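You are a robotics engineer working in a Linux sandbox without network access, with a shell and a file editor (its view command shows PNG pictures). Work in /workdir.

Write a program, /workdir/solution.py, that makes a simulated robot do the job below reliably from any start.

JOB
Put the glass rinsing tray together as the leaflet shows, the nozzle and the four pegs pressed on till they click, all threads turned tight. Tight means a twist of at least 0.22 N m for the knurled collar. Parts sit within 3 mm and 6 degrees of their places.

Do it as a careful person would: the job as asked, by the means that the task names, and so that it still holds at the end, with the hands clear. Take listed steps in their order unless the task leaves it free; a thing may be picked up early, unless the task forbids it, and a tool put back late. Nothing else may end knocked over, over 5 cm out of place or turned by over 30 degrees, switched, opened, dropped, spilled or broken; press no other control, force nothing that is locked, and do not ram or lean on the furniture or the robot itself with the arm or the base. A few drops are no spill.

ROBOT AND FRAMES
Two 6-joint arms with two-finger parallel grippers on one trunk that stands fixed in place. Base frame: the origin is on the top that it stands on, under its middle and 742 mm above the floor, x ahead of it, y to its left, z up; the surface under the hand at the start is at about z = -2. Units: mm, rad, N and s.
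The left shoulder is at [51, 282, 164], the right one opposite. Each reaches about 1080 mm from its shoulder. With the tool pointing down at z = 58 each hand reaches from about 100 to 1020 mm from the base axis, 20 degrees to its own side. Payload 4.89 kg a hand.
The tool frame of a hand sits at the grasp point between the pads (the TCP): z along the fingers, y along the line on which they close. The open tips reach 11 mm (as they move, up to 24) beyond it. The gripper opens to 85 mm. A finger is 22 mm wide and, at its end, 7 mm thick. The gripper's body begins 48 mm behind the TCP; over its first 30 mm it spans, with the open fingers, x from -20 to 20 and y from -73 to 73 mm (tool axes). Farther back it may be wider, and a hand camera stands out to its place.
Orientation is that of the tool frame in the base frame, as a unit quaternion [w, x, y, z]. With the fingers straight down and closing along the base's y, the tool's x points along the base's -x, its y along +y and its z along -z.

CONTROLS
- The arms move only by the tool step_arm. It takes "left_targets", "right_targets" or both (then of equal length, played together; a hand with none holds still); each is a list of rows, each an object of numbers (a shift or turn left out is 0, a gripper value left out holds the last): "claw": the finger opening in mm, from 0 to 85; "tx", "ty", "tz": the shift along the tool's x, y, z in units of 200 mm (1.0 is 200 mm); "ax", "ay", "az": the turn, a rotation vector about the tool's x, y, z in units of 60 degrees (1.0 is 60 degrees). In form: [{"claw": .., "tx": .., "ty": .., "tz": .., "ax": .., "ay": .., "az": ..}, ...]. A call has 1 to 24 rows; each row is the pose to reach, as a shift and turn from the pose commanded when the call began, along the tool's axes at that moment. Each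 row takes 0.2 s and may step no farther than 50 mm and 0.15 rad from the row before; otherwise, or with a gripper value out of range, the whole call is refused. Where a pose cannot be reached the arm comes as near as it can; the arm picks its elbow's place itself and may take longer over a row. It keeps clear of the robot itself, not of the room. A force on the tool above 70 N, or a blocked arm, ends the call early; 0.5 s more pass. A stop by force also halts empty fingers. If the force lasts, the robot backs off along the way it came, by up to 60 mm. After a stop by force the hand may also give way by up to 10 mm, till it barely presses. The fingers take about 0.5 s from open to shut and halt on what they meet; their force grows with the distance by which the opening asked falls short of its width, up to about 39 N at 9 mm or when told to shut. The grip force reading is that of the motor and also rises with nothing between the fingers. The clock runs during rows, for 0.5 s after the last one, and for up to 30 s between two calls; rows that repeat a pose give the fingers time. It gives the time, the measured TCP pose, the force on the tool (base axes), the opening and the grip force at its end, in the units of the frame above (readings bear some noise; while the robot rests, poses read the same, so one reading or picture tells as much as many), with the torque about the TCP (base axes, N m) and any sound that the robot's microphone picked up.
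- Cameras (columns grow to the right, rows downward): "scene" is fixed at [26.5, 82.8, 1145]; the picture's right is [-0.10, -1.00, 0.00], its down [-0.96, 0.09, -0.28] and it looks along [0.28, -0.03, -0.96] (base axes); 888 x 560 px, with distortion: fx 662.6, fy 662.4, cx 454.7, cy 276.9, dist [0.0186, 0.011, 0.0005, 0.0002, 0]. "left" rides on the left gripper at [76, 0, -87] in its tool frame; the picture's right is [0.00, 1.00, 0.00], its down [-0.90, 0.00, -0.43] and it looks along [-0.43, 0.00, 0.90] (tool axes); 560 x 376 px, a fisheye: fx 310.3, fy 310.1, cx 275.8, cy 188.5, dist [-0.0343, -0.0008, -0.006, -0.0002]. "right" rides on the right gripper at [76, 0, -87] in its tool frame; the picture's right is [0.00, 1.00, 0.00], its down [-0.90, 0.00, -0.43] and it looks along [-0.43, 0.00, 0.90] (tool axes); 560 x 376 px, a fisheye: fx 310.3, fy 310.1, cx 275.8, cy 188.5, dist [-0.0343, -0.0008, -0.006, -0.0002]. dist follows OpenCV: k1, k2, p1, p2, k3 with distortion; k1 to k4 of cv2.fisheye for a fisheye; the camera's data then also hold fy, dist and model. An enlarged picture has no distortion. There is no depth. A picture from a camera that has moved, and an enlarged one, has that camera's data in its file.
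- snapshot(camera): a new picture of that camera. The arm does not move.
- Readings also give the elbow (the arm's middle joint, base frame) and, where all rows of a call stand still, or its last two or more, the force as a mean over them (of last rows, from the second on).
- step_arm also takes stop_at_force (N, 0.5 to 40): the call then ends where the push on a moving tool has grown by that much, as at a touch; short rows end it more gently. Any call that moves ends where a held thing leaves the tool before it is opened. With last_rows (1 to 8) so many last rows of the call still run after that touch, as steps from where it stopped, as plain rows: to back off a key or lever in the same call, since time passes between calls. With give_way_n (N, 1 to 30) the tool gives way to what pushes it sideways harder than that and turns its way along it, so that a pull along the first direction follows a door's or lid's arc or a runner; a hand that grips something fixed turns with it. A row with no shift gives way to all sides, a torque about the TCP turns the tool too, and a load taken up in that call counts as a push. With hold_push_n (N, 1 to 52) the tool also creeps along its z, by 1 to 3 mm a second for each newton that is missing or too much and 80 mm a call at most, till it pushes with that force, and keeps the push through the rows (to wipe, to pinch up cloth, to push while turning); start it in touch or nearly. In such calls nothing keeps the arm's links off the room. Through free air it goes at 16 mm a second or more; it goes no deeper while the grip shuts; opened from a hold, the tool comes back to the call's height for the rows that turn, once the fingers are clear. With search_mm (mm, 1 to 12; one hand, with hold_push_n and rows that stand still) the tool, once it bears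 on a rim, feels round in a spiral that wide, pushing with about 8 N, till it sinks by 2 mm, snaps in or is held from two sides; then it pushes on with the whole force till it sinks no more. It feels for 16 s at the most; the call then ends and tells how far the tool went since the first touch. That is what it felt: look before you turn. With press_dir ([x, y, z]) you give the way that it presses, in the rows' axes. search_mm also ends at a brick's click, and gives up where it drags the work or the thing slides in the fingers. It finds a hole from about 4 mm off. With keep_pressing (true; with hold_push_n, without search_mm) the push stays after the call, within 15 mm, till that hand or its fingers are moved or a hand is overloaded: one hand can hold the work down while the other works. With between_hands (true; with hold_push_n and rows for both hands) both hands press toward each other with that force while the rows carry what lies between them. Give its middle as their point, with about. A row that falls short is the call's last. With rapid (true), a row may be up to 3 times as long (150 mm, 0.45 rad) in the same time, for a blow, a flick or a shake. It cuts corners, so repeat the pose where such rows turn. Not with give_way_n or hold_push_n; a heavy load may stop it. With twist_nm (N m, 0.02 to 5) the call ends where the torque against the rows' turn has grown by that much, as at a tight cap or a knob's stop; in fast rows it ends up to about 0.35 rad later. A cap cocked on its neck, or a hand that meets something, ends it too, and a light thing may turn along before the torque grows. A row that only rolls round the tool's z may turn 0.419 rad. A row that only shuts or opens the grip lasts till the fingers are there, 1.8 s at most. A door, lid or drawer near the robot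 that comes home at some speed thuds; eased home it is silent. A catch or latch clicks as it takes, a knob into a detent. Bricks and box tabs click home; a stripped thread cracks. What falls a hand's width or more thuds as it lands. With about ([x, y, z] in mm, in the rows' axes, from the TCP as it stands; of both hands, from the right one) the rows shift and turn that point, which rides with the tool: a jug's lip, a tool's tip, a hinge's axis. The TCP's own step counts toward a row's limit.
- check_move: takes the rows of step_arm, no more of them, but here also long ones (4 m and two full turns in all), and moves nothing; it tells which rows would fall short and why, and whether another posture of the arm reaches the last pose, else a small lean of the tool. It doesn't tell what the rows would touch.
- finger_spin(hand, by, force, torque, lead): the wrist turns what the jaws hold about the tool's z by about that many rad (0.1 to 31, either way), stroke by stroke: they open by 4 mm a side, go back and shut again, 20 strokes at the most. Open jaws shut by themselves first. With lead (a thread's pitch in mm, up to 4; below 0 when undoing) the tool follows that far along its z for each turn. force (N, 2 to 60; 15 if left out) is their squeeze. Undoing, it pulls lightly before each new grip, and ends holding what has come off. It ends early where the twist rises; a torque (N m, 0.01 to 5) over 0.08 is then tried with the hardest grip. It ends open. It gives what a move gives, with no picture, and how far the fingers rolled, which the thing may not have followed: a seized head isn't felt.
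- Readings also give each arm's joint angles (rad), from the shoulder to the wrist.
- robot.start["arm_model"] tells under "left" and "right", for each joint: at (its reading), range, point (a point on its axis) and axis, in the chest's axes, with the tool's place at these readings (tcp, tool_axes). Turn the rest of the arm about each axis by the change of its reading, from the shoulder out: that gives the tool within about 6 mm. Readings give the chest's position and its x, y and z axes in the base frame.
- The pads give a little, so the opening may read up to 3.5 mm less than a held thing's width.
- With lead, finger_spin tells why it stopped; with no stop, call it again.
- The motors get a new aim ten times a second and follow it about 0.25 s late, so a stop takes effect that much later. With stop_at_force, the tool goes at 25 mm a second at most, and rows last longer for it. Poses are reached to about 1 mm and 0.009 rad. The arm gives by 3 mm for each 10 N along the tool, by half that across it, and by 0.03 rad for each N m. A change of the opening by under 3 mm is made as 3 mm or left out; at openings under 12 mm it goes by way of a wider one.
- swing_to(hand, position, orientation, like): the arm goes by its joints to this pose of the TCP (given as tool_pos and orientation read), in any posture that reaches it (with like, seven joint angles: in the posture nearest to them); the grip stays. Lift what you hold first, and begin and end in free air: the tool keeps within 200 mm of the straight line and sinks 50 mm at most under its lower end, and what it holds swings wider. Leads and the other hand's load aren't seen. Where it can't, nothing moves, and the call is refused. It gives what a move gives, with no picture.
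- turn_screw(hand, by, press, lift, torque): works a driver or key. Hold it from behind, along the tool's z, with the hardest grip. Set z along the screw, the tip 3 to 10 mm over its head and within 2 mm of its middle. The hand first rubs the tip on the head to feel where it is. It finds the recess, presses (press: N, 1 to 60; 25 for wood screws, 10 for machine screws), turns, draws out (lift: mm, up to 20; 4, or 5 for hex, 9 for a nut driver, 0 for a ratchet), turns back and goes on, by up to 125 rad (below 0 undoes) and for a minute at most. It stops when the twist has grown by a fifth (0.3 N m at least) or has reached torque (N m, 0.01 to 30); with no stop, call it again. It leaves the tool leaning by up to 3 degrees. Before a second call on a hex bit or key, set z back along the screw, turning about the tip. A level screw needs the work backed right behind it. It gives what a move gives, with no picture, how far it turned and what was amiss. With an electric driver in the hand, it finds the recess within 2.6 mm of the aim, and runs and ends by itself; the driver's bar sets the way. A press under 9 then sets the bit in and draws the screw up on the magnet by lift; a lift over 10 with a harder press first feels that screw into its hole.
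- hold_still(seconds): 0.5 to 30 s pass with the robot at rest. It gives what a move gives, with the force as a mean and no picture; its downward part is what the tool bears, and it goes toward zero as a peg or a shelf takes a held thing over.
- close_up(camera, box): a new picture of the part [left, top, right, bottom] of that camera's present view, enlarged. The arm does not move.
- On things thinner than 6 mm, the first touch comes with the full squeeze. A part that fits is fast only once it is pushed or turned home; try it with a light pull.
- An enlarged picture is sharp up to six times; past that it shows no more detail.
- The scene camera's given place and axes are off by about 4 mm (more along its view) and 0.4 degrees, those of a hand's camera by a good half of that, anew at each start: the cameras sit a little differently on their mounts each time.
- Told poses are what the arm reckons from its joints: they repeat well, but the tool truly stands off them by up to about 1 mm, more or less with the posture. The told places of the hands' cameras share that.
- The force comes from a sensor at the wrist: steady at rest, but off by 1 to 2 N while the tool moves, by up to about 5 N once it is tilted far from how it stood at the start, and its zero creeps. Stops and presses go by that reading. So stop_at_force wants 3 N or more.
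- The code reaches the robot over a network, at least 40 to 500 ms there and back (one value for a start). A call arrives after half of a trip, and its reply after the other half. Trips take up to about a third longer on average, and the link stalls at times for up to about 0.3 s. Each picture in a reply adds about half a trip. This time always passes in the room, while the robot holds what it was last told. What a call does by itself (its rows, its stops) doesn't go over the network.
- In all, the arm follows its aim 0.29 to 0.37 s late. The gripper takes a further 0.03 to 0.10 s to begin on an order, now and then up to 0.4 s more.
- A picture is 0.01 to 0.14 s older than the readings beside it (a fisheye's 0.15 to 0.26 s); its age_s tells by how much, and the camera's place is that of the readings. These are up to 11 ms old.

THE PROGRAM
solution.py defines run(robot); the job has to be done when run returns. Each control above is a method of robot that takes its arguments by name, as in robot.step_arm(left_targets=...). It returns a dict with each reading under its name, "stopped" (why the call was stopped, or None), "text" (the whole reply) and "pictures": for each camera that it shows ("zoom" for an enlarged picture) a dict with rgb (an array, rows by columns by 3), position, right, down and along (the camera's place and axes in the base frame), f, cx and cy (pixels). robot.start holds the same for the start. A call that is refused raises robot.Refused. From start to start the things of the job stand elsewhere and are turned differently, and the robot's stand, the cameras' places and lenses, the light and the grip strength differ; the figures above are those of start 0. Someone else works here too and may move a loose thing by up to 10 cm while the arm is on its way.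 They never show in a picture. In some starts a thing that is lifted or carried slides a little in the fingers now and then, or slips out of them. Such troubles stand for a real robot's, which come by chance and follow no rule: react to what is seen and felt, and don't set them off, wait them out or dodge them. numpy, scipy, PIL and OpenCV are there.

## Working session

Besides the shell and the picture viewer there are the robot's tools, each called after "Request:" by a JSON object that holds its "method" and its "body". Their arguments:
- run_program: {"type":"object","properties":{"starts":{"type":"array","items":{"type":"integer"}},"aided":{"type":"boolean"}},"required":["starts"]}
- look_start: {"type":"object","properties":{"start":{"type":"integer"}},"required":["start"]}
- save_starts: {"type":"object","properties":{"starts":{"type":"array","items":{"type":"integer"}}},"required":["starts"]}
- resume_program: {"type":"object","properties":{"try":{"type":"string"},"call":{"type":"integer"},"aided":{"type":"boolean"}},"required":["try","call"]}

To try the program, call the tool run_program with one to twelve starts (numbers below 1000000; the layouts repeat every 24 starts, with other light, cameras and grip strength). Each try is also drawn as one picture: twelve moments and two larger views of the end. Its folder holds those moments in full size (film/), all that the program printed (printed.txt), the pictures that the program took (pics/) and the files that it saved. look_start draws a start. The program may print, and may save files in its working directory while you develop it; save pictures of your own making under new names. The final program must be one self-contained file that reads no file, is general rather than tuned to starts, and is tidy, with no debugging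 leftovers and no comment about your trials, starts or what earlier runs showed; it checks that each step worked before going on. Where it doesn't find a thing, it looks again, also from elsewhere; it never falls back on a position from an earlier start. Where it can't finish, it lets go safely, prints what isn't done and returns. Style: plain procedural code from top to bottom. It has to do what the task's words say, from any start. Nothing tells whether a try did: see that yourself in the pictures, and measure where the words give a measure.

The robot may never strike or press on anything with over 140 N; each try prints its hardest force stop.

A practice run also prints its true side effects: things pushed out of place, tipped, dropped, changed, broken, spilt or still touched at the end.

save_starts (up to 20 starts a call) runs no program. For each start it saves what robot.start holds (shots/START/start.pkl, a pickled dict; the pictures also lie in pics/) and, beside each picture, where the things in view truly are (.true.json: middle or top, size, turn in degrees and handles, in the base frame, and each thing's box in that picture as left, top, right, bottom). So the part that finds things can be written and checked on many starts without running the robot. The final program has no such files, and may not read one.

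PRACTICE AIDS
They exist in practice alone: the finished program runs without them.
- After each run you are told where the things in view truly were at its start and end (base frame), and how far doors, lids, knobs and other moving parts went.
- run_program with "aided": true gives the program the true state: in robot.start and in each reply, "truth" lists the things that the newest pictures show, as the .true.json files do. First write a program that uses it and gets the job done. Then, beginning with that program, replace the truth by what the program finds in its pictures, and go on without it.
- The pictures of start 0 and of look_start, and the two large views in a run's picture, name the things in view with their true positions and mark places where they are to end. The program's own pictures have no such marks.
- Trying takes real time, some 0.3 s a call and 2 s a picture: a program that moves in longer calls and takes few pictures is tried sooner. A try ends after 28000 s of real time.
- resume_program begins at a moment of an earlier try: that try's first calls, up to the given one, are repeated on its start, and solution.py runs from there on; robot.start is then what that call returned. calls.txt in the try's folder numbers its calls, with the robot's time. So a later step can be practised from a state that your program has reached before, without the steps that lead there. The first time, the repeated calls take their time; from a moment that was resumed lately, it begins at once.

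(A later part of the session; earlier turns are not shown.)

```bash
cd /workdir && cat src/45_find.py src/48_survey.py src/50_calibrate.py
```

```text
# ---------------------------------------------------------------- finding the room and the things in pictures

LEAFLET = np.array([block(0, 158, -170, 6, 214, 162)])
COLOURS = {'peg': 'blue', 'seal': 'red', 'stem': 'brass', 'nozzle': 'brass'}
# For a part on its side: the tilt of its axis in degrees, the height of its middle, and the area that it covers.
ON_SIDE = {'peg': (94.3, 10.1, 1400), 'stem': (90, 6, 780), 'nozzle': (90, 9, 380)}
PAINTED = {'pan': ring(12, 35, DRAIN_X), 'holder': ring(22, 19), 'stem': line((0, 0, 22), (0, 0, 68), 12),
           'strainer': ring(8, 8), 'seal': ring(8, 10), 'collar': ring(25, 13), 'star': ring(9, 44.5),
           'nozzle': ring(13, 7), 'grid': ring(28, 41), 'peg': line((0, 0, 5), (0, 0, 66), 12)}


def tints(rgb):
    """For each pixel, its red and its blue against its green."""
    logs = np.log(cv2.GaussianBlur(rgb.astype(np.float32), (0, 0), 1.2) + 4)
    return logs[..., ::2] - logs[..., 1:2]


def table_tint(views):
    every = np.concatenate([tints(view['rgb'])[::8, ::8].reshape(-1, 2) for view in views])
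    greenness = -every @ [1.0, 0.6] - np.abs(every[:, 0] - every[:, 1] - 0.12)
    return np.median(every[greenness > np.quantile(greenness, 0.6)], 0)


def painted(job, view, colour):
    """Which pixels have the colour, judged against the table's green."""
    if 'tints' not in view:
        view['tints'] = np.moveaxis(tints(view['rgb']) - job['table_tint'][view['hand']], 2, 0)
    red, blue = view['tints']
    green = (red + 0.3 * np.abs(blue) < 0.11) & (np.abs(blue) < 0.2)
    return dict(green=green, plain=~green & (red > 0) & (red < 0.5) & (np.abs(blue) < 0.45), blue=blue > 0.47,
                red=(red > 0.65) & (blue > -0.45), brass=(blue < -0.3) & (red > 0.17) & (red < 0.8))[colour].astype(np.uint8)


def wall_at(x, y, yaw):
    return upright(x, y, 0, yaw), np.array([block(500, 0, -100, 2000, 500, 3000)])


def measure_room(job, views):
    """Finds the table's outline, the wall along its far edge, and the leaflet that leans back in front of the wall."""
    cell = 4.0
    points = np.stack(np.meshgrid(np.arange(-100, 1000, cell), np.arange(-900, 900, cell), [job['table']]), -1)[:, :, 0]
    green = np.zeros(points.shape[:2], np.uint8)
    for view in views:
        green |= cv2.morphologyEx(sample(painted(job, view, 'green'), project(view, points)), cv2.MORPH_OPEN, np.ones((4, 4)))
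    labels = cv2.connectedComponents(cv2.erode(green, np.ones((5, 5))))[1]
    patches = [i for i in np.unique(labels[length(points - [300, 0, 0]) < 350]) if i and np.sum(labels == i) > 100]
    if not patches:
        raise RuntimeError('the table was not seen')
    top = points[np.isin(labels, patches), :2]
    edges = []
    for yaw in np.radians(np.arange(-18, 19)):
        depths = top @ [np.cos(yaw), np.sin(yaw)]
        for depth in depths.max() - np.arange(0, 90, 3):
            edges.append((np.sum(np.sign(depth - depths[np.abs(depths - depth) < 12])), (depth + 6) / np.cos(yaw), 0, yaw))
    wall = wall_at(*max(edges)[1:])

    patch = np.stack(np.meshgrid(*[np.arange(-65, 66) * cell] * 2, [0.0]), -1)[:, :, 0]
    allowed = (to_local(wall[0], points)[..., 0] < -140) & (points[..., 0] > 300)
    matches = []
    for yaw in np.radians(np.arange(-30, 31)):
        local = patch @ turn(Z * yaw)
        outside = np.maximum(-local[..., 0], np.abs(local[..., 1]) - 210)
        border = np.sign(outside) * (np.abs(outside) < 24) * (local[..., 0] < 80)
        merit = cv2.filter2D(green - np.float32(0.5), -1, border) * allowed
        matches.append((merit.max(), *points.reshape(-1, 3)[merit.argmax()], yaw - np.pi / 2))
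    leaflet = compose(upright(*max(matches)[1:]), (np.zeros(3), turn(X * np.radians(57))))
    job['table_corners'], job['room'] = cv2.convexHull(top.astype(np.float32)), [wall, (leaflet, LEAFLET)]
    job['green'] = green  #D
    log('room', wall[0], leaflet)  #D


def ring_spots(view, z, radii, least, most=4):
    """Middles of the level circles with these radii that the picture shows at the height z, the clearest first."""
    corners = on_level(view, np.array([[0, 0], [0, 1], [1, 0], [1, 1], [.5, .5]]) * view['rgb'].shape[1::-1], z)
    low, high = np.maximum(corners.min(0), corners[4] - 260), np.minimum(corners.max(0), corners[4] + 260)
    points = np.stack(np.meshgrid(np.arange(low[0], high[0]), np.arange(low[1], high[1]), [z]), -1)[:, :, 0]
    pixels = project(view, points)
    field = edge_field(sample(cv2.GaussianBlur(view['rgb'], (0, 0), 0.8), pixels)) * in_picture(view, pixels)[..., None]
    offsets = np.moveaxis(np.mgrid[:2 * int(max(radii)) + 5, :2 * int(max(radii)) + 5][::-1], 0, 2) - int(max(radii)) - 2
    bands = [np.exp(-(length(offsets) - radius) ** 2) for radius in radii]
    weight = sum(band / band.sum() for band in bands) / len(bands)
    merit = sum(cv2.filter2D(field[..., i], -1, weight * doubled(unit(offsets))[..., i], borderType=cv2.BORDER_CONSTANT)
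                for i in (0, 1))
    peaks = (merit > least) & (merit == cv2.dilate(merit, np.ones((9, 9))))
    return points[peaks][np.argsort(-merit[peaks])[:most]]


def colour_spots(job, view, colour, z, area):
    """Middle and long direction of each patch of the colour whose size could be about that area at the height z."""
    labels = cv2.connectedComponents(cv2.morphologyEx(painted(job, view, colour), cv2.MORPH_CLOSE, np.ones((7, 7))))[1]
    spots = []
    for i in np.flatnonzero(np.bincount(labels.ravel())[1:] > 60) + 1:
        pixels = np.argwhere(labels == i)[:, ::-1]
        points = on_level(view, pixels, z)
        if 0.25 < len(points) * (length(points.mean(0) - view['pose'][0]) / view['f']) ** 2 / area < 2.6:
            spots.append((points.mean(0), heading(np.linalg.eigh(np.cov(points[:, :2].T))[1][:, 1])))
    return spots


def resting(kind, middle, yaw, tilt):
    """The pose of a thing with its middle there and its axis tilted by so many degrees toward yaw."""
    axes = turn(Z * yaw) @ turn(Y * np.radians(tilt))
    return middle - axes[:, 2] * SHAPES[kind]['height'] / 2, axes


def guesses(job, view, kind, z):
    """Rough poses of what may be a thing of this kind that rests at the height z."""
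    if kind == 'pan':
        return [shifted(upright(*boss[:2], z, heading(boss - drain)), -BOSS_X * unit((boss - drain) * [1, 1, 0]))
                for boss, drain in product(ring_spots(view, z + 34, (8, 14.5), 0.35), ring_spots(view, z + 18, (17,), 0.35))
                if abs(length((boss - drain)[:2]) - BOSS_X + DRAIN_X) < 6]
    if kind == 'grid':
        return [upright(*(a + b)[:2] / 2, z, heading(a - b) + np.pi / 2)
                for a, b in combinations(ring_spots(view, z + 28, (5.2,), 0.5, 12), 2) if abs(length(a - b) - 2 * POST_Y) < 4]
    if kind == 'holder':
        return [upright(*spot[:2], z, yaw) for spot, _ in colour_spots(job, view, 'brass', z + 44, 260)
                for yaw in np.arange(4) * np.pi / 8]
    if kind in COLOURS:
        found = [upright(*spot[:2], z) for spot, _ in colour_spots(job, view, COLOURS[kind], z + SHAPES[kind]['height'] / 2, 420)]
        if kind in ON_SIDE:
            tilt, height, area = ON_SIDE[kind]
            found += [resting(kind, spot, yaw + more, tilt) for spot, yaw in colour_spots(job, view, COLOURS[kind], z + height, area)
                      for more in np.radians(np.arange(0, 360, 20 if kind == 'nozzle' else 180))]
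        return found
    top, radii = {'collar': (25, (6.7, 19.8)), 'strainer': (8, (15,)), 'star': (9, (41.7, 47.3))}[kind]
    return [upright(*spot[:2], z) for spot in ring_spots(view, z + top, radii, 0.25)]


def spoke_yaw(view, pose):
    """The star's pose, turned so that a spoke lies along its x."""
    circles = np.stack([ring(8, radius, count=180)[:, :3] for radius in (22, 28, 34)])
    shade = np.log(sample(view['rgb'], project(view, to_base(pose, circles)))[..., 1] + 8.0).mean(0)
    return pose[0], pose[1] @ turn(Z * np.angle(-np.fft.fft(shade)[6].conj()) / 6)


def colour_share(job, view, kind, pose):
    pixels = project(view, to_base(pose, PAINTED[kind][:, :3]))
    return sample(painted(job, view, COLOURS.get(kind, 'plain')), pixels[None]).mean()


def likeness(job, view, kind, pose, spread, screens=(), riders=()):
    """Fits the thing to the picture; gives its pose and how well its edges and its colour agree, from 0 to 1."""
    pose, share = fit(view, kind, pose, spread, screens, riders)
    colour = np.clip(1.5 * colour_share(job, view, kind, pose), 0.85 if screens else 0, 1)
    return spoke_yaw(view, pose) if kind == 'star' else pose, share * colour


def in_sight(job, eye, point):
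    sight = np.c_[np.linspace(point, eye, 30), np.zeros(30)]
    return gap_to_obstacles(sight[None], job['room'] + CAMERA_POST)[0] > -5


def sightings(job, view, kind):
    """The things of this kind that the picture shows on the table, as (pose, likeness)."""
    found = []
    for pose in guesses(job, view, kind, job['table']):
        middle = middle_of(kind, pose)
        if cv2.pointPolygonTest(job['table_corners'], middle[:2].tolist(), True) > -15 and in_sight(job, view['pose'][0], middle):
            usual = (2.5, 0) if is_upright(pose) else (4, 0.06)
            shift, spin = {'pan': (1.5, 0.02), 'grid': (1, 0.02), 'holder': (5, 0.12)}.get(kind, usual)
            found.append(likeness(job, view, kind, pose, (shift, shift, job['table_spread'], 0, 0, spin)))
    return found


def askew_sightings(job, view, kind, others):
    """The same for a part that has come to rest on the other things, at any height and not level."""
    found = []
    for height in (4, 12, 21, 31, 41, 52, 64, 78):
        for pose in guesses(job, view, kind, job['table'] + height):
            if gap_to_obstacles(load_balls(kind, pose)[None], others)[0] < 10:
                pose = fit(view, kind, pose, (3, 3, 4, 0.12, 0.12, 0.05), others)[0]
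                found.append(likeness(job, view, kind, pose, (1, 1, 3, 0.08, 0.08, 0.02), others))
    return found


# ---------------------------------------------------------------- keeping track of the things
# A thing has a kind and a pose (None while it is missing). A carried one has a hand and a hold, its pose in the
# tool's frame; one that is built in has a seat, its pose in the pan's frame.

KINDS = ['pan', 'holder', 'stem', 'strainer', 'seal', 'collar', 'star', 'nozzle'] + ['grid'] * 2 + ['peg'] * 4
TILES = [(530, 540), (330, 560), (150, 590), (230, 400), (330, 330), (540, 330), (520, 110), (330, 130), (240, 0),
         (130, 130), (90, 230)]
LIKE_ENOUGH = 0.5


def first(job, kind):
    return next(thing for thing in job['things'] if thing['kind'] == kind)


def set_pose(job, thing, pose):
    """Notes where a thing is, and with it what stands in it."""
    thing['pose'] = pose
    for part in job['things']:
        if part['seat'] is not None and part['base'] == thing['kind']:
            part['pose'] = None if pose is None else compose(pose, part['seat'])


def lose(job, thing, point):
    """Notes that a part is no longer where it was thought to be, and where to look for it first."""
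    thing.update(pose=None, hand=None, base=None, seat=None, fast=False)
    job['lost_at'] = point


def missing(job):
    return [thing for thing in job['things'] if thing['pose'] is None and thing['seat'] is None]


def rides_on(part, thing):
    return part['fast'] and part['base'] == thing['kind']


def screens_of(job, thing):
    """All else that may hide this thing from a camera."""
    return [(compose(tool_pose(job, other['hand']), other['hold']) if other['hand'] else other['pose'],
             SHAPES[other['kind']]['blocks']) for other in job['things']
            if other is not thing and other['pose'] is not None and not rides_on(other, thing)]


def is_new(job, view, kind, pose, askew):
    """Whether a sighting is not merely a known thing of the same look, nor lies on the table where another one is."""
    middle = middle_of(kind, pose)
    sight = np.c_[middle + np.outer(np.arange(-90, 91, 3), unit(view['pose'][0] - middle)), np.zeros(61)][:, None]
    for other in job['things']:
        if other['pose'] is not None:
            gaps = gap_to_obstacles(sight, [(other['pose'], SHAPES[other['kind']]['blocks'])])
            alike = COLOURS.get(other['kind'], other['kind']) == COLOURS.get(kind, kind)
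            if alike and gaps.min() < 3 or not askew and gaps[30] < 4:
                return False
    return True


def recognise(job, views, anywhere=False):
    """Gives each missing thing the best new sighting of its kind; unusual ways to rest count for less."""
    found = []
    for (kind, thing), view in product({thing['kind']: thing for thing in missing(job)}.items(), views):
        for askew in range(1 + (anywhere and kind in GRIPS)):
            for pose, merit in askew_sightings(job, view, kind, screens_of(job, thing)) if askew else sightings(job, view, kind):
                unusual = askew + (is_upright(pose) == (kind in ('peg', 'stem')))
                found.append((merit - 0.08 * unusual, view, kind, pose, askew))
    for merit, view, kind, pose, askew in sorted(found, key=lambda sighting: -sighting[0]):
        thing = next((thing for thing in missing(job) if thing['kind'] == kind), None)
        if thing and merit > LIKE_ENOUGH and is_new(job, view, kind, pose, askew):
            set_pose(job, thing, pose)
            thing['askew'] = askew
            log_error(job, 'found', kind, pose, merit, askew)  #D


def survey(job, variety):
    """Pictures the whole table with both hand cameras."""
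    views = []
    for hand, side in SIDE.items():
        park(job, OTHER[hand])
        views += [look_from_above(job, hand, np.array([x, side * y, job['table']]), 180, variety) for x, y in TILES]
    return [view for view in views if view]


def near_hand(point):
    return 'left' if point[1] > 0 else 'right'


def search(job, point):
    """Looks for what is missing: round the point from several sides, then all over the table."""
    for hand, variety in ((near_hand(point), 0), (near_hand(point), 6), (OTHER[near_hand(point)], 0)):
        park(job, OTHER[hand])
        view = look_from_above(job, hand, np.r_[point[:2], job['table']], 190, variety)
        recognise(job, [view] if view else [], anywhere=True)
        if not missing(job):
            return
    recognise(job, survey(job, 3), anywhere=True)
    if missing(job):
        raise RuntimeError('the %s was not found' % missing(job)[0]['kind'])


def confirm(job, view, thing, *spreads):
    """Corrects a resting thing's pose by the picture; tells whether it is there."""
    kind, pose = thing['kind'], thing['pose']
    riders = [(part['kind'], part['seat']) for part in job['things'] if rides_on(part, thing)]
    for spread in spreads:
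        pose, merit = likeness(job, view, kind, pose, spread, screens_of(job, thing), riders)
    log_error(job, 'confirm', kind, pose, merit, 'moved', pose[0] - thing['pose'][0])  #D
    if merit > LIKE_ENOUGH:
        set_pose(job, thing, pose)
    return merit > LIKE_ENOUGH


# ---------------------------------------------------------------- calibrating the hand cameras on the pan

def mount_from_views(views, pan_pose):
    """How the camera sits on its mount, and the pan's pose, that bring all views of the pan to agree."""
    unknowns = np.r_[np.zeros(6), pan_pose[0], heading(pan_pose[1][:, 0])]
    for spread in ((5, 5, 4, 0, 0, 0.025), (1, 1, 1, 0.003, 0.003, 0.005)):
        matches = []
        for view in views:
            view['pose'] = corrected(view['told'], unknowns[:6])
            pose, share = fit(view, 'pan', upright(*unknowns[6:]), spread)
            if share > 0.45:
                points, normals = outlines(view, [('pan', upright(0, 0, 0))], pose, ())
                matches.append((view, points, normals, project(view, to_base(pose, points))))
        if len(matches) < 4:
            raise RuntimeError('the pan was not seen well enough to calibrate the camera')
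        unknowns = least_squares(mount_misfit, unknowns, args=(matches,), loss='soft_l1', x_scale='jac').x
    return unknowns[:6], upright(*unknowns[6:])


def mount_misfit(unknowns, matches):
    misfit = [unknowns[:6] / [1, 1, 1, 0.002, 0.002, 0.002]]
    for view, points, normals, pixels in matches:
        moved = dict(view, pose=corrected(view['told'], unknowns[:6]))
        misfit.append(((project(moved, to_base(upright(*unknowns[6:]), points)) - pixels) * normals).sum(1))
    return np.concatenate(misfit)


def calibrate(job, hand):
    """Pictures the pan from seven sides; that gives the camera's true place on the hand and the table's height."""
    pan = first(job, 'pan')
    middle = middle_of('pan', pan['pose'])
    park(job, OTHER[hand])
    options = [option[0] for option in viewpoints(job, hand, middle, 290, (-0.3, 0.1, 0.55))]
    if not options:
        raise RuntimeError('the hand camera cannot be brought over the pan')
    axes, chosen = forward(hand, options)[1].reshape(-1, 9), [RANDOM.integers(len(options))]
    while len(chosen) < 7:
        chosen.append(length(axes[:, None] - axes[chosen]).min(1).argmax())
    views = []
    for joints in sorted((options[i] for i in chosen), key=lambda joints: joints[5]):
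        travel(job, hand, joints)
        views.append(look(job, hand, middle, 135))
    job['camera_error'][hand], pan['pose'] = mount_from_views(views, pan['pose'])
    job['table'], job['table_spread'] = pan['pose'][0][2], 0.0
    log_error(job, 'calibrated ' + hand, 'pan', pan['pose'], job['camera_error'][hand] * [1, 1, 1, 57, 57, 57])  #D
```

```bash
cd /workdir && cat src/60_plan.py src/70_handle.py
```

```text
# ---------------------------------------------------------------- planning how a part is taken and brought

# A grip is the width between the pads, and the heights on the part between which they lie. A second one is a makeshift.
GRIPS = {'stem': [(12, 28, 48)], 'strainer': [(12, 10.5, 21)], 'seal': [(26, 1.5, 9)], 'collar': [(42, 8, 25)],
         'star': [(24, 8.3, 14)], 'nozzle': [(18, 6, 17)], 'grid': [(6, 31, 46), (36, 31, 46)],
         'peg': [(24, 2.5, 17), (17, 45, 62)]}
# For a part on its side: the angle in degrees between the hand and the part's axis, and how awkward that is.
SIDE_LEANS = {-42: 0, -34: 0.5, -50: 1, 56: 1.5, 66: 2, -66: 2.5, 94: 4, -94: 4, 80: 4.5, -80: 4.5, 110: 5, -110: 5,
              125: 6, -125: 6, 136: 7, -140: 7}
YAWS = np.radians(np.arange(0, 360, 15))
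PLAY = 18.0
APPROACH = 55.0
RISE = 100.0


def grasp_on(grip, yaw, lean, lying=False):
    """The tool's pose in the part's frame, with the pads as deep on the part as what it rests on allows."""
    width, low, high = grip
    axes, slant, height = hand_axes(yaw, lean), max(abs(lean), 1e-3), 0.6 * (high - low)
    if lying:
        offset = 22 * max(np.cos(slant), 0) - width / 2 + 2.3
    else:
        offset = min(height / np.sin(2 * slant), 11 / np.cos(slant)) - height * np.tan(slant)
    tip = low * Z + np.copysign(1, lean) * (11 * axes[:, 0] - offset * hand_axes(yaw, 0)[:, 0])
    return tip - tip_reach(width) * axes[:, 2], axes


def grasp_families(kind, pose):
    """The ways to grip a part as it rests, as (cost, width, grasps); those grasps differ only by the part's symmetry."""
    down, families = -pose[1][2], []
    for rank, grip in enumerate(GRIPS[kind]):
        if is_upright(pose):
            yaws = YAWS[6 - 6 * rank::12] if kind == 'grid' else YAWS
            families += [(4 * rank + abs(lean) / 10 + (lean < 0), grip[0], [grasp_on(grip, yaw, np.radians(lean)) for yaw in yaws])
                         for lean in (0, 15, -15, 30, -30, 45)]
        else:
            families += [(5 * rank + cost, grip[0], [grasp_on(grip, heading(down) + np.pi * (lean > 0), np.radians(lean), True)])
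                         for lean, cost in SIDE_LEANS.items()]
    return families


def backed_off(pose, distance):
    return shifted(pose, -distance * pose[1][:, 2])


def effort(hand, poses, opening, obstacles, other_joints, rise):
    """For each pose of the tool, how hard it is to reach and to leave again upward; infinite where it can't be done."""
    in_tool = hand_balls(opening)
    joints = inverse(hand, poses)
    room = np.where(clearance(hand, joints, in_tool, obstacles, other_joints) > 0, 100.0, -1.0)
    ways = [[shifted(pose, Z * up) for pose in poses] for up in (14, 35, 0.7 * rise, rise)]
    for way in ways + [[backed_off(pose, APPROACH) for pose in poses]]:
        free = room > 0
        room[free] = np.minimum(room[free], clearance(hand, inverse(hand, way)[free], in_tool, obstacles, other_joints))
    return np.where(room > 3, 20 / np.clip(room, 3, 14) + 0.15 * np.abs(joints[:, 5])
                    + 0.3 * np.abs(joints[:, 4] - np.pi / 2) + 0.5 * np.abs(joints[:, 2] - 2.0), np.inf)


def plan_transfer(job, thing, places, variety):
    """The easiest way to bring a part to one of the places; its cost is infinite if there is none."""
    kind, pose = thing['kind'], thing['pose']
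    obstacles, families = obstacles_of(job, [thing]), grasp_families(kind, pose)
    lifted = load_balls(kind, shifted(pose, Z * RISE))[None]
    options = [(0.7 * rank + cost + variety * RANDOM.random(), hand, other, width, grasps)
               for (rank, other), hand, (cost, width, grasps) in product(enumerate(PARKS), SIDE, families)
               if gap_between(lifted, forward(OTHER[hand], other)[2][:, 3:]) > 0 and places]
    plan = dict(cost=np.inf)
    for cost, hand, other, width, grasps in sorted(options, key=lambda option: option[0]):
        if cost + 2.8 > plan['cost']:
            break
        taking = effort(hand, [compose(pose, grasp) for grasp in grasps], width + PLAY, obstacles, other, 70)
        taking += variety * RANDOM.random(len(grasps))
        grasp, cost = grasps[taking.argmin()], cost + taking.min()
        if cost < plan['cost']:
            total = cost + effort(hand, [compose(place, grasp) for place in places], width + PLAY - 6, obstacles, other, RISE)
            if total.min() < plan['cost']:
                plan = dict(cost=total.min(), hand=hand, other=other, grasp=grasp, width=width,
                            place=places[total.argmin()], thing=thing)
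    log('plan', kind, *list(plan.values())[:4])  #D
    return plan


def handy_places(job, thing):
    """Free places on the table near the part where, standing or lying as it does now, it is easy to take."""
    kind, pose = thing['kind'], thing['pose']
    middle, obstacles = middle_of(kind, pose), obstacles_of(job, [thing])
    tilt, height = ON_SIDE[kind][:2] if kind in ON_SIDE and not is_upright(pose) else (0, SHAPES[kind]['height'] / 2)
    righting = unit(np.cross(Z, pose[1][:, 2])) * (np.radians(tilt) - np.arccos(min(pose[1][2, 2], 1)))
    pose = nudged(pose, middle, np.r_[0, 0, 0, righting])
    spots = np.array([(x, y, job['table'] + height, SHAPES[kind]['size'])
                      for x, y in product(range(150, 600, 40), range(-560, 561, 40))
                      if cv2.pointPolygonTest(job['table_corners'], (x, y), True) > 90
                      and length(SHOULDER[:2] - (x, abs(y))) > 220])
    spots = spots[gap_to_obstacles(spots[:, None], obstacles[1:]) > 20, :3]
    places = [nudged(pose, middle, np.r_[spot - middle, 0, 0, yaw])
              for spot in spots[np.argsort(length(spots - middle))] for yaw in YAWS[::2]]
    _, width, grasps = grasp_families(kind, pose)[0]
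    poses = [compose(place, grasps[0]) for place in places]
    costs = np.min([effort(hand, poses, width + PLAY + 16, obstacles, PARKS[0], RISE) for hand in SIDE], 0)
    return [places[i] for i in np.argsort(costs + np.linspace(0, 1.5, len(costs)))[:80] if np.isfinite(costs[i])]


# ---------------------------------------------------------------- taking a part and setting it down

def spread_of(thing, shift):
    """How unsure a resting thing's pose is, if it may be off by about this shift."""
    spin = 0.6 * shift / SHAPES[thing['kind']]['size']
    if thing['askew']:
        return shift, shift, shift, 2 * spin, 2 * spin, spin
    turnable = thing['kind'] in ('pan', 'holder', 'grid') or not is_upright(thing['pose'])
    return shift, shift, 0.5 * (thing['kind'] == 'pan'), 0, 0, turnable * spin


def stand_of(job, thing):
    return first(job, 'holder') if thing['base'] == 'holder' else thing


def check_from_above(job, hand, thing, variety=0.0):
    """Makes sure that a thing is still where it was, and looks for it if not; tells whether it was there."""
    middle = middle_of(thing['kind'], thing['pose'])
    view = look_from_above(job, hand, middle, 130, variety)
    if not view or confirm(job, view, thing, spread_of(thing, 3)):
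        return True
    if thing['kind'] != 'pan':
        set_pose(job, thing, None)
        search(job, middle)
    elif not confirm(job, look_from_above(job, hand, middle, 170, 6) or view, thing, spread_of(thing, 45), spread_of(thing, 4)):
        raise RuntimeError('the pan is not where it was')
    return False


def held_pose(job, thing):
    return compose(tool_pose(job, thing['hand']), thing['hold'])


def is_gripped(job, thing):
    """The opening tells whether a hard part is in the fingers; the soft seal has to be seen there."""
    hand, kind = thing['hand'], thing['kind']
    if kind == 'seal':
        pose = held_pose(job, thing)
        return colour_share(job, look(job, hand, pose[0], 50), kind, pose) > 0.2
    return -4.5 < opening_of(job, hand) - thing['width'] < 3


def check_grip(job, thing):
    if not is_gripped(job, thing):
        raise RuntimeError('the %s is not in the fingers' % thing['kind'])


def take(job, plan):
    """Goes to the part, aims by a last close look, grips it and lifts it."""
    hand, thing, width = plan['hand'], plan['thing'], plan['width']
    kind, stand = thing['kind'], stand_of(job, thing)
    set_opening(job, hand, width + PLAY)
    travel_to(job, hand, backed_off(compose(thing['pose'], plan['grasp']), APPROACH))
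    view = look(job, hand, middle_of(kind, thing['pose']), SHAPES[kind]['size'] + 30)
    if not confirm(job, view, stand, spread_of(stand, 2)):
        raise RuntimeError('the %s is no longer where it was' % kind)
    goal = compose(thing['pose'], plan['grasp'])
    move(job, hand, backed_off(goal, APPROACH - 10))
    if not move(job, hand, goal, step=5, stop_at_force=8) and length(tool_pose(job, hand)[0] - goal[0]) > 2.5:
        raise RuntimeError('the fingers met something on their way to the %s' % kind)
    set_opening(job, hand, width - 3 if kind == 'seal' else max(width - 12, 0))
    position, axes = compose(invert(tool_pose(job, hand)), thing['pose'])
    thing.update(hand=hand, width=width, hold=(position * [1, 0, 1], axes))
    move(job, hand, shifted(tool_pose(job, hand), 50 * Z), step=12)
    check_grip(job, thing)


def measure_hold(job, thing):
    """Looks how the part sits in the fingers, and notes it if it has slid."""
    kind, tool = thing['kind'], tool_pose(job, thing['hand'])
    view = look(job, thing['hand'], middle_of(kind, held_pose(job, thing)), SHAPES[kind]['size'] + 25)
    pads = upright(*tool[0], heading(tool[1][:, 1]) - np.pi / 2)
    back = invert(pads)
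    view.update(pose=compose(back, view['pose']), screens=[(compose(back, pose), blocks) for pose, blocks in view['screens']])
    pose = compose(back, held_pose(job, thing))
    best = fit(view, kind, pose, (0.3, 0.3, 0.1, 0.005, 0.005, 0.003))[1]
    log_error(job, 'held', kind, held_pose(job, thing), best)  #D
    for across, down, spin in ((0.2, 4, 0.02), (3, 5, 0.1)):
        slid, share = fit(view, kind, pose, (across, 0.3, down, 0.005, spin, 0.005))
        if share > max(best + 0.12, 0.45):
            best, thing['hold'] = share, compose(invert(tool), compose(pads, slid))
            log_error(job, 'slid', kind, held_pose(job, thing), share, slid[0] - pose[0], np.degrees(turn_of(slid[1] @ pose[1].T)))  #D


def lower(job, thing, place, rise):
    """Lowers the carried part toward the place, from that far above it, until it bears."""
    hand, goal = thing['hand'], compose(place, invert(thing['hold']))
    move(job, hand, shifted(goal, Z * (rise + 12)))
    follow(job, hand, [shifted(goal, Z * up) for up in np.arange(rise + 10, -8, -2.0)], stop_at_force=5)


def let_go(job, thing):
    hand = thing['hand']
    thing.update(pose=held_pose(job, thing), hand=None, askew=False)
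    set_opening(job, hand, thing['width'] + PLAY - 6)
    move(job, hand, shifted(tool_pose(job, hand), Z * RISE), step=15)


def put_down(job, thing, place):
    travel_to(job, thing['hand'], shifted(compose(place, invert(thing['hold'])), 50 * Z))
    lower(job, thing, place, 18)
    let_go(job, thing)
    thing['pose'] = place


# ---------------------------------------------------------------- building a part in

# The heights in the pan of a part's foot where it meets its hole or pin, and between which it rests before it is fastened.
FITS = {'stem': (34, 9.5, 14.5), 'strainer': (18, 9.5, 14.5), 'seal': (85, 25, 70), 'collar': (85, 20, 32),
        'star': (85, 55.5, 62), 'nozzle': (85, 70, 82.5), 'grid': (55, 9.5, 14.5), 'peg': (55, 37, 51)}
HARDEST_PUSH = 52.0
TIGHT = 0.33


def height_in_pan(job, point):
    return to_local(first(job, 'pan')['pose'], point)[2]


def aim_at_seat(job, hand, seat):
    """Corrects the pan's pose by a close look; tells whether the pan is there."""
    pan = first(job, 'pan')
    return confirm(job, look(job, hand, to_base(pan['pose'], np.r_[seat[0][:2], 45]), 120), pan, spread_of(pan, 1))


def hover(job, hand, seat, goal, rise):
    """Brings the tool that far over the goal, a pose in the pan's frame, and makes sure of the pan's place."""
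    pan = first(job, 'pan')
    travel_to(job, hand, shifted(compose(pan['pose'], goal), Z * rise))
    if not aim_at_seat(job, hand, seat):
        rest = joints_of(job, OTHER[hand])
        make_room(job, OTHER[hand])
        check_from_above(job, OTHER[hand], pan)
        make_room(job, hand, rest)
        travel_to(job, hand, shifted(compose(pan['pose'], goal), Z * rise))
        aim_at_seat(job, hand, seat)


def insert(job, thing, seat):
    """Sets the carried part on its seat, feeling for the way in if need be."""
    hand, kind, pan, clicks = thing['hand'], thing['kind'], first(job, 'pan'), job['clicks']
    entry, lowest, highest = FITS[kind]
    rise = entry - seat[0][2]
    for _ in range(3):
        hover(job, hand, seat, compose(seat, invert(thing['hold'])), rise + 25)
        check_grip(job, thing)
        if kind != 'seal':
            measure_hold(job, thing)
        lower(job, thing, compose(pan['pose'], seat), rise)
        log('lowered', kind, to_local(pan['pose'], held_pose(job, thing)[0]))  #D
        if height_in_pan(job, held_pose(job, thing)[0]) > highest:
            check_grip(job, thing)
            call(job, 'step_arm', **{hand + '_targets': [{}] * 5}, hold_push_n=10, search_mm=4,
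                 press_dir=(-tool_pose(job, hand)[1][2]).tolist())
            log('felt', kind, to_local(pan['pose'], held_pose(job, thing)[0]))  #D
        if lowest < height_in_pan(job, held_pose(job, thing)[0]) < highest:
            break
        move(job, hand, shifted(compose(compose(pan['pose'], seat), invert(thing['hold'])), Z * (rise + 25)), step=8)
    else:
        raise RuntimeError('the %s does not go on its seat' % kind)
    thing.update(base='pan', seat=seat, fast=kind in ('nozzle', 'peg') and job['clicks'] > clicks)
    let_go(job, thing)
    set_pose(job, pan, pan['pose'])


def come_over(job, thing, tip, opening, sweep):
    """Brings an empty hand over a built-in part, fingers down, where it can turn clockwise by as much of the sweep as may be.

    Gives the hand, its pose with the finger tips at that height in the pan, and the sweep that is free.
    """
    pan = first(job, 'pan')
    goals = [(np.r_[thing['seat'][0][:2], tip + tip_reach(opening)], hand_axes(-yaw, 0)) for yaw in YAWS]
    poses = [compose(pan['pose'], goal) for goal in goals]
    rise, obstacles, options = max(105 - tip, 30), obstacles_of(job, [thing, first(job, 'stem')]), []
    for hand in SIDE:
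        free = np.min([clearance(hand, inverse(hand, [shifted(pose, Z * up) for pose in poses]), hand_balls(opening),
                                 obstacles, PARKS[0]) for up in (0, rise / 2, rise)], 0) > 3
        ways = length(inverse(hand, poses) - joints_of(job, hand))
        options += [(min(sweep, YAWS[np.roll(free, -i).argmin() - 1]), -ways[i], hand, i) for i in np.flatnonzero(free)]
    if not options:
        raise RuntimeError('no hand can get over the %s' % thing['kind'])
    sweep, _, hand, i = max(options)
    make_room(job, hand)
    set_opening(job, hand, opening)
    hover(job, hand, thing['seat'], goals[i], rise)
    goal = compose(pan['pose'], goals[i])
    move(job, hand, shifted(goal, Z * (rise - 10)))
    return hand, goal, sweep


def lean_of(job, hand, thing):
    """How far aside the top of a part stands that sits loose on its pin."""
    kind, pose = thing['kind'], shifted(thing['pose'], 6 * Z)
    view = look(job, hand, middle_of(kind, pose), 60)
    leaning, share = fit(view, kind, pose, (2, 2, 0.2, 0.06, 0.06, 0), screens_of(job, thing))
    log_error(job, 'leaning', kind, leaning, share)  #D
    top = Z * SHAPES[kind]['height']
    return (to_base(leaning, top) - to_base(pose, top)) * [1, 1, 0] * (share > 0.35)


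def press_home(job, thing):
    """Presses a part down with the finger tips: the seal on both sides of the stem, the others on their tops.

    The push grows step by step, and each step takes back what the arm has given sideways, so the part goes on straight.
    """
    kind, clicks = thing['kind'], job['clicks']
    hand, goal, _ = come_over(job, thing, thing['seat'][0][2] + SHAPES[kind]['height'], 16.5 if kind == 'seal' else 0, 0)
    above, unloaded = tool_pose(job, hand), job['now'][hand + '_force'][2]
    aside = lean_of(job, hand, thing) if kind == 'peg' else np.zeros(3)
    move(job, hand, shifted(above, aside))
    if move(job, hand, shifted(goal, aside - 6 * Z), step=2.5, stop_at_force=4):
        lose(job, thing, goal[0])
        raise RuntimeError('the %s is not on its seat' % kind)
    for _ in range(30):
        short, force = tool_pose(job, hand)[0][2] - goal[0][2], job['now'][hand + '_force'][2] - unloaded
        if force > (22 if job['clicks'] > clicks or kind == 'seal' and short < 0.7 else HARDEST_PUSH):
            break
        move(job, hand, shifted(goal, Z * (short - (2 if force < 30 else 1.2))))
    log('pressed', kind, force, tool_pose(job, hand)[0] - goal[0], job['clicks'] - clicks, aside)  #D
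    move(job, hand, shifted(above, 25 * Z), step=8)
    if job['clicks'] == clicks and short > 0.8:
        raise RuntimeError('the %s does not go home' % kind)


def twist(job, hand, angle, rows, **options):
    """Turns the hand about its fingers, clockwise above 0; tells whether something stopped it."""
    targets = [{'az': part * 3 / np.pi} for part in np.linspace(0, angle, rows + 1)[1:].tolist()]
    return bool(call(job, 'step_arm', **{hand + '_targets': targets}, **options)['stopped'])


def tighten(job, thing):
    """Screws the collar down stroke by stroke, bearing on it so that the pan stays put, until the twist is there."""
    width = GRIPS['collar'][0][0]
    hand, start, sweep = come_over(job, thing, 36, width + 14, 1.6)
    move(job, hand, start, step=5, stop_at_force=8)
    untwisted = job['now'][hand + '_torque'][2]
    for _ in range(int(45 / sweep)):
        set_opening(job, hand, width - 12)
        if twist(job, hand, sweep, 24, twist_nm=0.12):
            break
        set_opening(job, hand, width + 14)
        twist(job, hand, -sweep, 5)
        move(job, hand, start)
    log_state(job, 'snug')  #D
    for _ in range(15):
        twist(job, hand, 0.025, 3, hold_push_n=12)
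        reached = job['now'][hand + '_torque'][2] - untwisted
        if reached > TIGHT:
            break
    log('tight', reached)  #D
    move(job, hand, shifted(tool_pose(job, hand), 3 * Z))
    set_opening(job, hand, width + 14)
    move(job, hand, shifted(tool_pose(job, hand), 75 * Z), step=15)
    if reached < TIGHT:
        raise RuntimeError('the collar did not get tight')
```

```bash
cd /workdir && cat src/80_setup.py src/90_run.py; cat dev/build.py dev/lg.sh dev/g.sh dev/sub.py
```

```text
def new_job(robot):
    things = [dict(kind=kind, pose=None, hand=None, hold=None, width=None, base=None, seat=None, fast=False, askew=False)
              for kind in KINDS]
    unknown_room = [level(90), wall_at(620, 0, 0.14), wall_at(620, 0, -0.14),
                    (upright(890, 0, 0), np.array([block(0, 0, 0, 275, 500, 460)]))]
    job = dict(robot=robot, now=robot.start, things=things, table=-5.0, table_spread=3.0, room=unknown_room,
               lenses=robot.start['pictures'], clicks=0, known=False, lost_at=np.array([350.0, 0, 0]),
               camera_error={hand: np.zeros(6) for hand in SIDE}, told_mounts={hand: [] for hand in SIDE})
    first(job, 'stem').update(base='holder', seat=upright(0, 0, 6))
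    return job


def get_to_know(job, variety):
    """Finds the room and all things, and calibrates both hand cameras."""
    for hand in SIDE:
        pose = tool_pose(job, hand)
        move(job, hand, shifted(pose, Z * max(340 - pose[0][2], 1)))
    views = survey(job, variety)
    job['table_tint'] = {hand: table_tint([view for view in views if view['hand'] == hand]) for hand in SIDE}
    measure_room(job, views)
    for thing in job['things']:
        set_pose(job, thing, None)
    recognise(job, views)
    if first(job, 'pan')['pose'] is None:
        raise RuntimeError('the pan was not found')
    for hand in ('right', 'left'):
        calibrate(job, hand)
    for view in views:
        view['pose'] = corrected(view['told'], job['camera_error'][view['hand']])
    for thing in job['things'][1:]:
        set_pose(job, thing, None)
    recognise(job, views)
    job['known'] = True
    log_state(job, 'known')  #D


# ---------------------------------------------------------------- the job

# The parts in the leaflet's order, each with its seat in the pan.
STEPS = ([('stem', BOSS_X, 0, 12), ('strainer', DRAIN_X, 0, 12), ('seal', BOSS_X, 0, 34), ('collar', BOSS_X, 0, 23),
          ('star', BOSS_X, 0, 58.5), ('nozzle', BOSS_X, 0, 72.7)]
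         + [('grid', x, 0, 12) for x in GRID_X] + [('peg', x, y, 40) for x, y in POSTS])


def plan_step(job, kind, spot, variety):
    """Picks a part and the way to bring it to the seat; if all lie badly, the way to lay one down in a better place."""
    pan = first(job, 'pan')
    loose = [thing for thing in job['things'] if thing['kind'] == kind and thing['base'] != 'pan']
    askew = [thing for thing in loose if thing['askew']]
    places = [compose(pan['pose'], upright(*spot, yaw)) for yaw in YAWS[::{'grid': 12, 'star': 4}.get(kind, 1)]]
    plan = min((plan_transfer(job, thing, places, variety) for thing in askew or loose), key=lambda plan: plan['cost'])
    if askew or plan['cost'] > (30 if is_upright(loose[0]['pose']) else 7 + 2 * variety):
        detours = [plan_transfer(job, thing, handy_places(job, thing), variety) for thing in askew or loose]
        detour = min(detours, key=lambda plan: plan['cost'])
        if np.isfinite(detour['cost']):
            return dict(detour, seat=None)
    if np.isinf(plan['cost']):
        raise RuntimeError('no hand can bring the %s' % kind)
    return dict(plan, seat=compose(invert(pan['pose']), plan['place']))


def sits_at(job, thing, spot):
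    """Whether a part that is not yet fast is on this seat."""
    if thing['base'] == 'pan':
        return length(thing['seat'][0] - spot) < 10
    position, axes = compose(invert(first(job, 'pan')['pose']), thing['pose'])
    return length((position - spot)[:2]) < 4 and position[2] < FITS[thing['kind']][2] + 2 and axes[2, 2] > 0.98


def bring(job, kind, spot, variety):
    """Finds a part of this kind and sets it on the seat, unless one is there; gives the part."""
    pan = first(job, 'pan')
    for _ in range(6):
        if missing(job):
            search(job, job['lost_at'])
        for thing in job['things']:
            if thing['kind'] == kind and sits_at(job, thing, spot):
                thing.update(base='pan', askew=False, seat=upright(*spot, heading(thing['pose'][1][:, 0] @ pan['pose'][1])))
                set_pose(job, pan, pan['pose'])
                return thing
        plan = plan_step(job, kind, spot, variety)
        hand, thing = plan['hand'], plan['thing']
        make_room(job, hand, plan['other'])
        set_opening(job, hand, WIDE_OPEN)
        if check_from_above(job, hand, pan) and check_from_above(job, hand, stand_of(job, thing)):
            take(job, plan)
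            if plan['seat'] is not None:
                insert(job, thing, plan['seat'])
                return thing
            put_down(job, thing, plan['place'])
    raise RuntimeError('the %s could not be taken' % kind)


def inspect(job, thing):
    """Makes sure by eye that a part which was only set in has stayed on its seat."""
    kind, pan = thing['kind'], first(job, 'pan')
    hand = min(SIDE, key=lambda hand: length(tool_pose(job, hand)[0] - thing['pose'][0]))
    set_opening(job, hand, WIDE_OPEN)
    for variety in (0, 6, 6):
        check_from_above(job, hand, pan, variety)
        view = look(job, hand, middle_of(kind, thing['pose']), SHAPES[kind]['size'] + 30)
        if confirm(job, view, thing, spread_of(thing, 1)):
            if kind == 'grid':
                thing['seat'] = compose(invert(pan['pose']), thing['pose'])
            return
    lose(job, thing, thing['pose'][0])
    raise RuntimeError('the %s is not seen on its seat' % kind)


def build_in(job, kind, spot, variety):
    thing = bring(job, kind, spot, variety)
    if kind == 'collar':
        tighten(job, thing)
    elif kind not in ('seal', 'nozzle', 'peg'):
        inspect(job, thing)
    elif not thing['fast']:
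        press_home(job, thing)
    thing['fast'] = True
    log_error(job, 'BUILT', kind, compose(first(job, 'pan')['pose'], upright(*spot)))  #D
    log_state(job, 'built ' + kind)  #D


def recover(job):
    """After something went wrong: lifts both hands clear, and puts back what they still hold."""
    for hand in SIDE:
        thing, pose = carried_by(job, hand), tool_pose(job, hand)
        if thing and not is_gripped(job, thing):
            lose(job, thing, pose[0])
        if not carried_by(job, hand) and job['now'][hand + '_finger_force'] > 5 and opening_of(job, hand) > 2:
            set_opening(job, hand, min(opening_of(job, hand) + 14, WIDE_OPEN))
        if pose[0][2] < job['table'] + 150:
            move(job, hand, shifted(pose, 60 * Z), step=5, stop_at_force=20)
    for hand in SIDE:
        thing = carried_by(job, hand)
        if thing:
            put_down(job, thing, thing['pose'])


def run(robot):
    job = new_job(robot)
    job = load_job(robot) or job  #D
    steps, failures = list(STEPS), 0
    steps = steps[sum(t['base'] == 'pan' and t['fast'] for t in job['things']):_LAST_STEP]  #D
    while steps and failures < 8:
        kind, *spot = steps[0]
        try:
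            if failures:
                recover(job)
            if not job['known']:
                get_to_know(job, 3 * failures)
            build_in(job, kind, spot, max(failures - 1, 0))
            steps, failures = steps[1:], 0
        except (RuntimeError, robot.Refused) as trouble:
            print('At the %s: %s' % (kind, trouble))
            log('TROUBLE', kind, trouble)  #D
            log_state(job, 'trouble')  #D
            failures += 1
            if failures > _MOST_FAILURES: break  #D
    print('Not done: ' + ', '.join(step[0] for step in steps) if steps else 'The tray is put together.')
    try:
        recover(job)
        for hand in sorted(SIDE, key=lambda hand: tool_pose(job, hand)[0][2]):
            park(job, hand)
    except (RuntimeError, robot.Refused) as trouble:
        print('While clearing the hands: %s' % trouble)
"""build.py dev|final [main.py] [resume=RUN:CALL] [last=N] [fails=N]"""
import glob,sys,re
mode=sys.argv[1]
opt=dict(a.split('=') for a in sys.argv[2:] if '=' in a)
files=sorted(glob.glob('/workdir/src/[0-8]*.py'))
main=([a for a in sys.argv[2:] if '=' not in a] or ['/workdir/src/90_run.py'])
t=''.join(open(f).read() for f in files+main)
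r=opt.get('resume')
t=t.replace('_MOST_FAILURES = None, 12, 2','_MOST_FAILURES = %r, %s, %s'%((r.split(':')[0],int(r.split(':')[1])) if r else None,opt.get('last',12),opt.get('fails',2)))
if mode=='final':
    t=''.join(l for l in t.splitlines(True) if not l.rstrip().endswith('#D'))
compile(t,'s','exec')
open('/workdir/solution.py','w').write(t)
print(len(t.splitlines()),'lines')
#!/bin/bash
# lg.sh run [from] [to] [all]
awk -v a=${2:-0} -v b=${3:-99999} '{n=substr($1,2)+0; if(n>=a&&n<=b)print}' /workdir/runs/$1/log.txt | { if [ -z "$4" ]; then grep -v '    \. '; else cat; fi; } | grep -v '=====' | sed -E "s/ ax\[-?0.0, -?0.0, 1.0\]//; s/, / /g; s/step_arm //; s/ +/ /g; s/ [0-9]+s\]/]/; s/the force on the tool changed by.*/touch/; s/; the commanded pose is now the measured one//; s/\{'stop_at_force': ([0-9]+)\}/g\1/" | { if [ -z "$T" ]; then sed -E 's/ T \[[^]]*\]//'; else cat; fi; } | cut -c1-${W:-200}
#!/bin/bash
# g.sh runprefix pattern : grep logs
for d in /workdir/runs/$1*/; do grep -E "$2" $d/log.txt | sed -E 's/ ax\[-?0.0, -?0.0, 1.0\]//; s/, / /g; s/step_arm //; s/ +/ /g; s/ [0-9]+s\]/]/' | { if [ -n "$P" ]; then sed -E 's/ \[[^]]*\]( ax\[[^]]*\])? yaw-?[0-9.]+//'; else cat; fi; } | cut -c1-${W:-200} | sed "s/^/$(basename $d | sed 's/.*start//') /"; done
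def sub(p,a,b):
    p='/workdir/src/'+p if not p.startswith('/') else p
    t=open(p).read(); assert t.count(a)==1,(p,a,t.count(a)); open(p,'w').write(t.replace(a,b))
def between(p,a,b,new):
    p='/workdir/src/'+p if not p.startswith('/') else p
    t=open(p).read(); i=t.index(a); j=t.index(b,i+1) if b else len(t); open(p,'w').write(t[:i]+new+t[j:])
```

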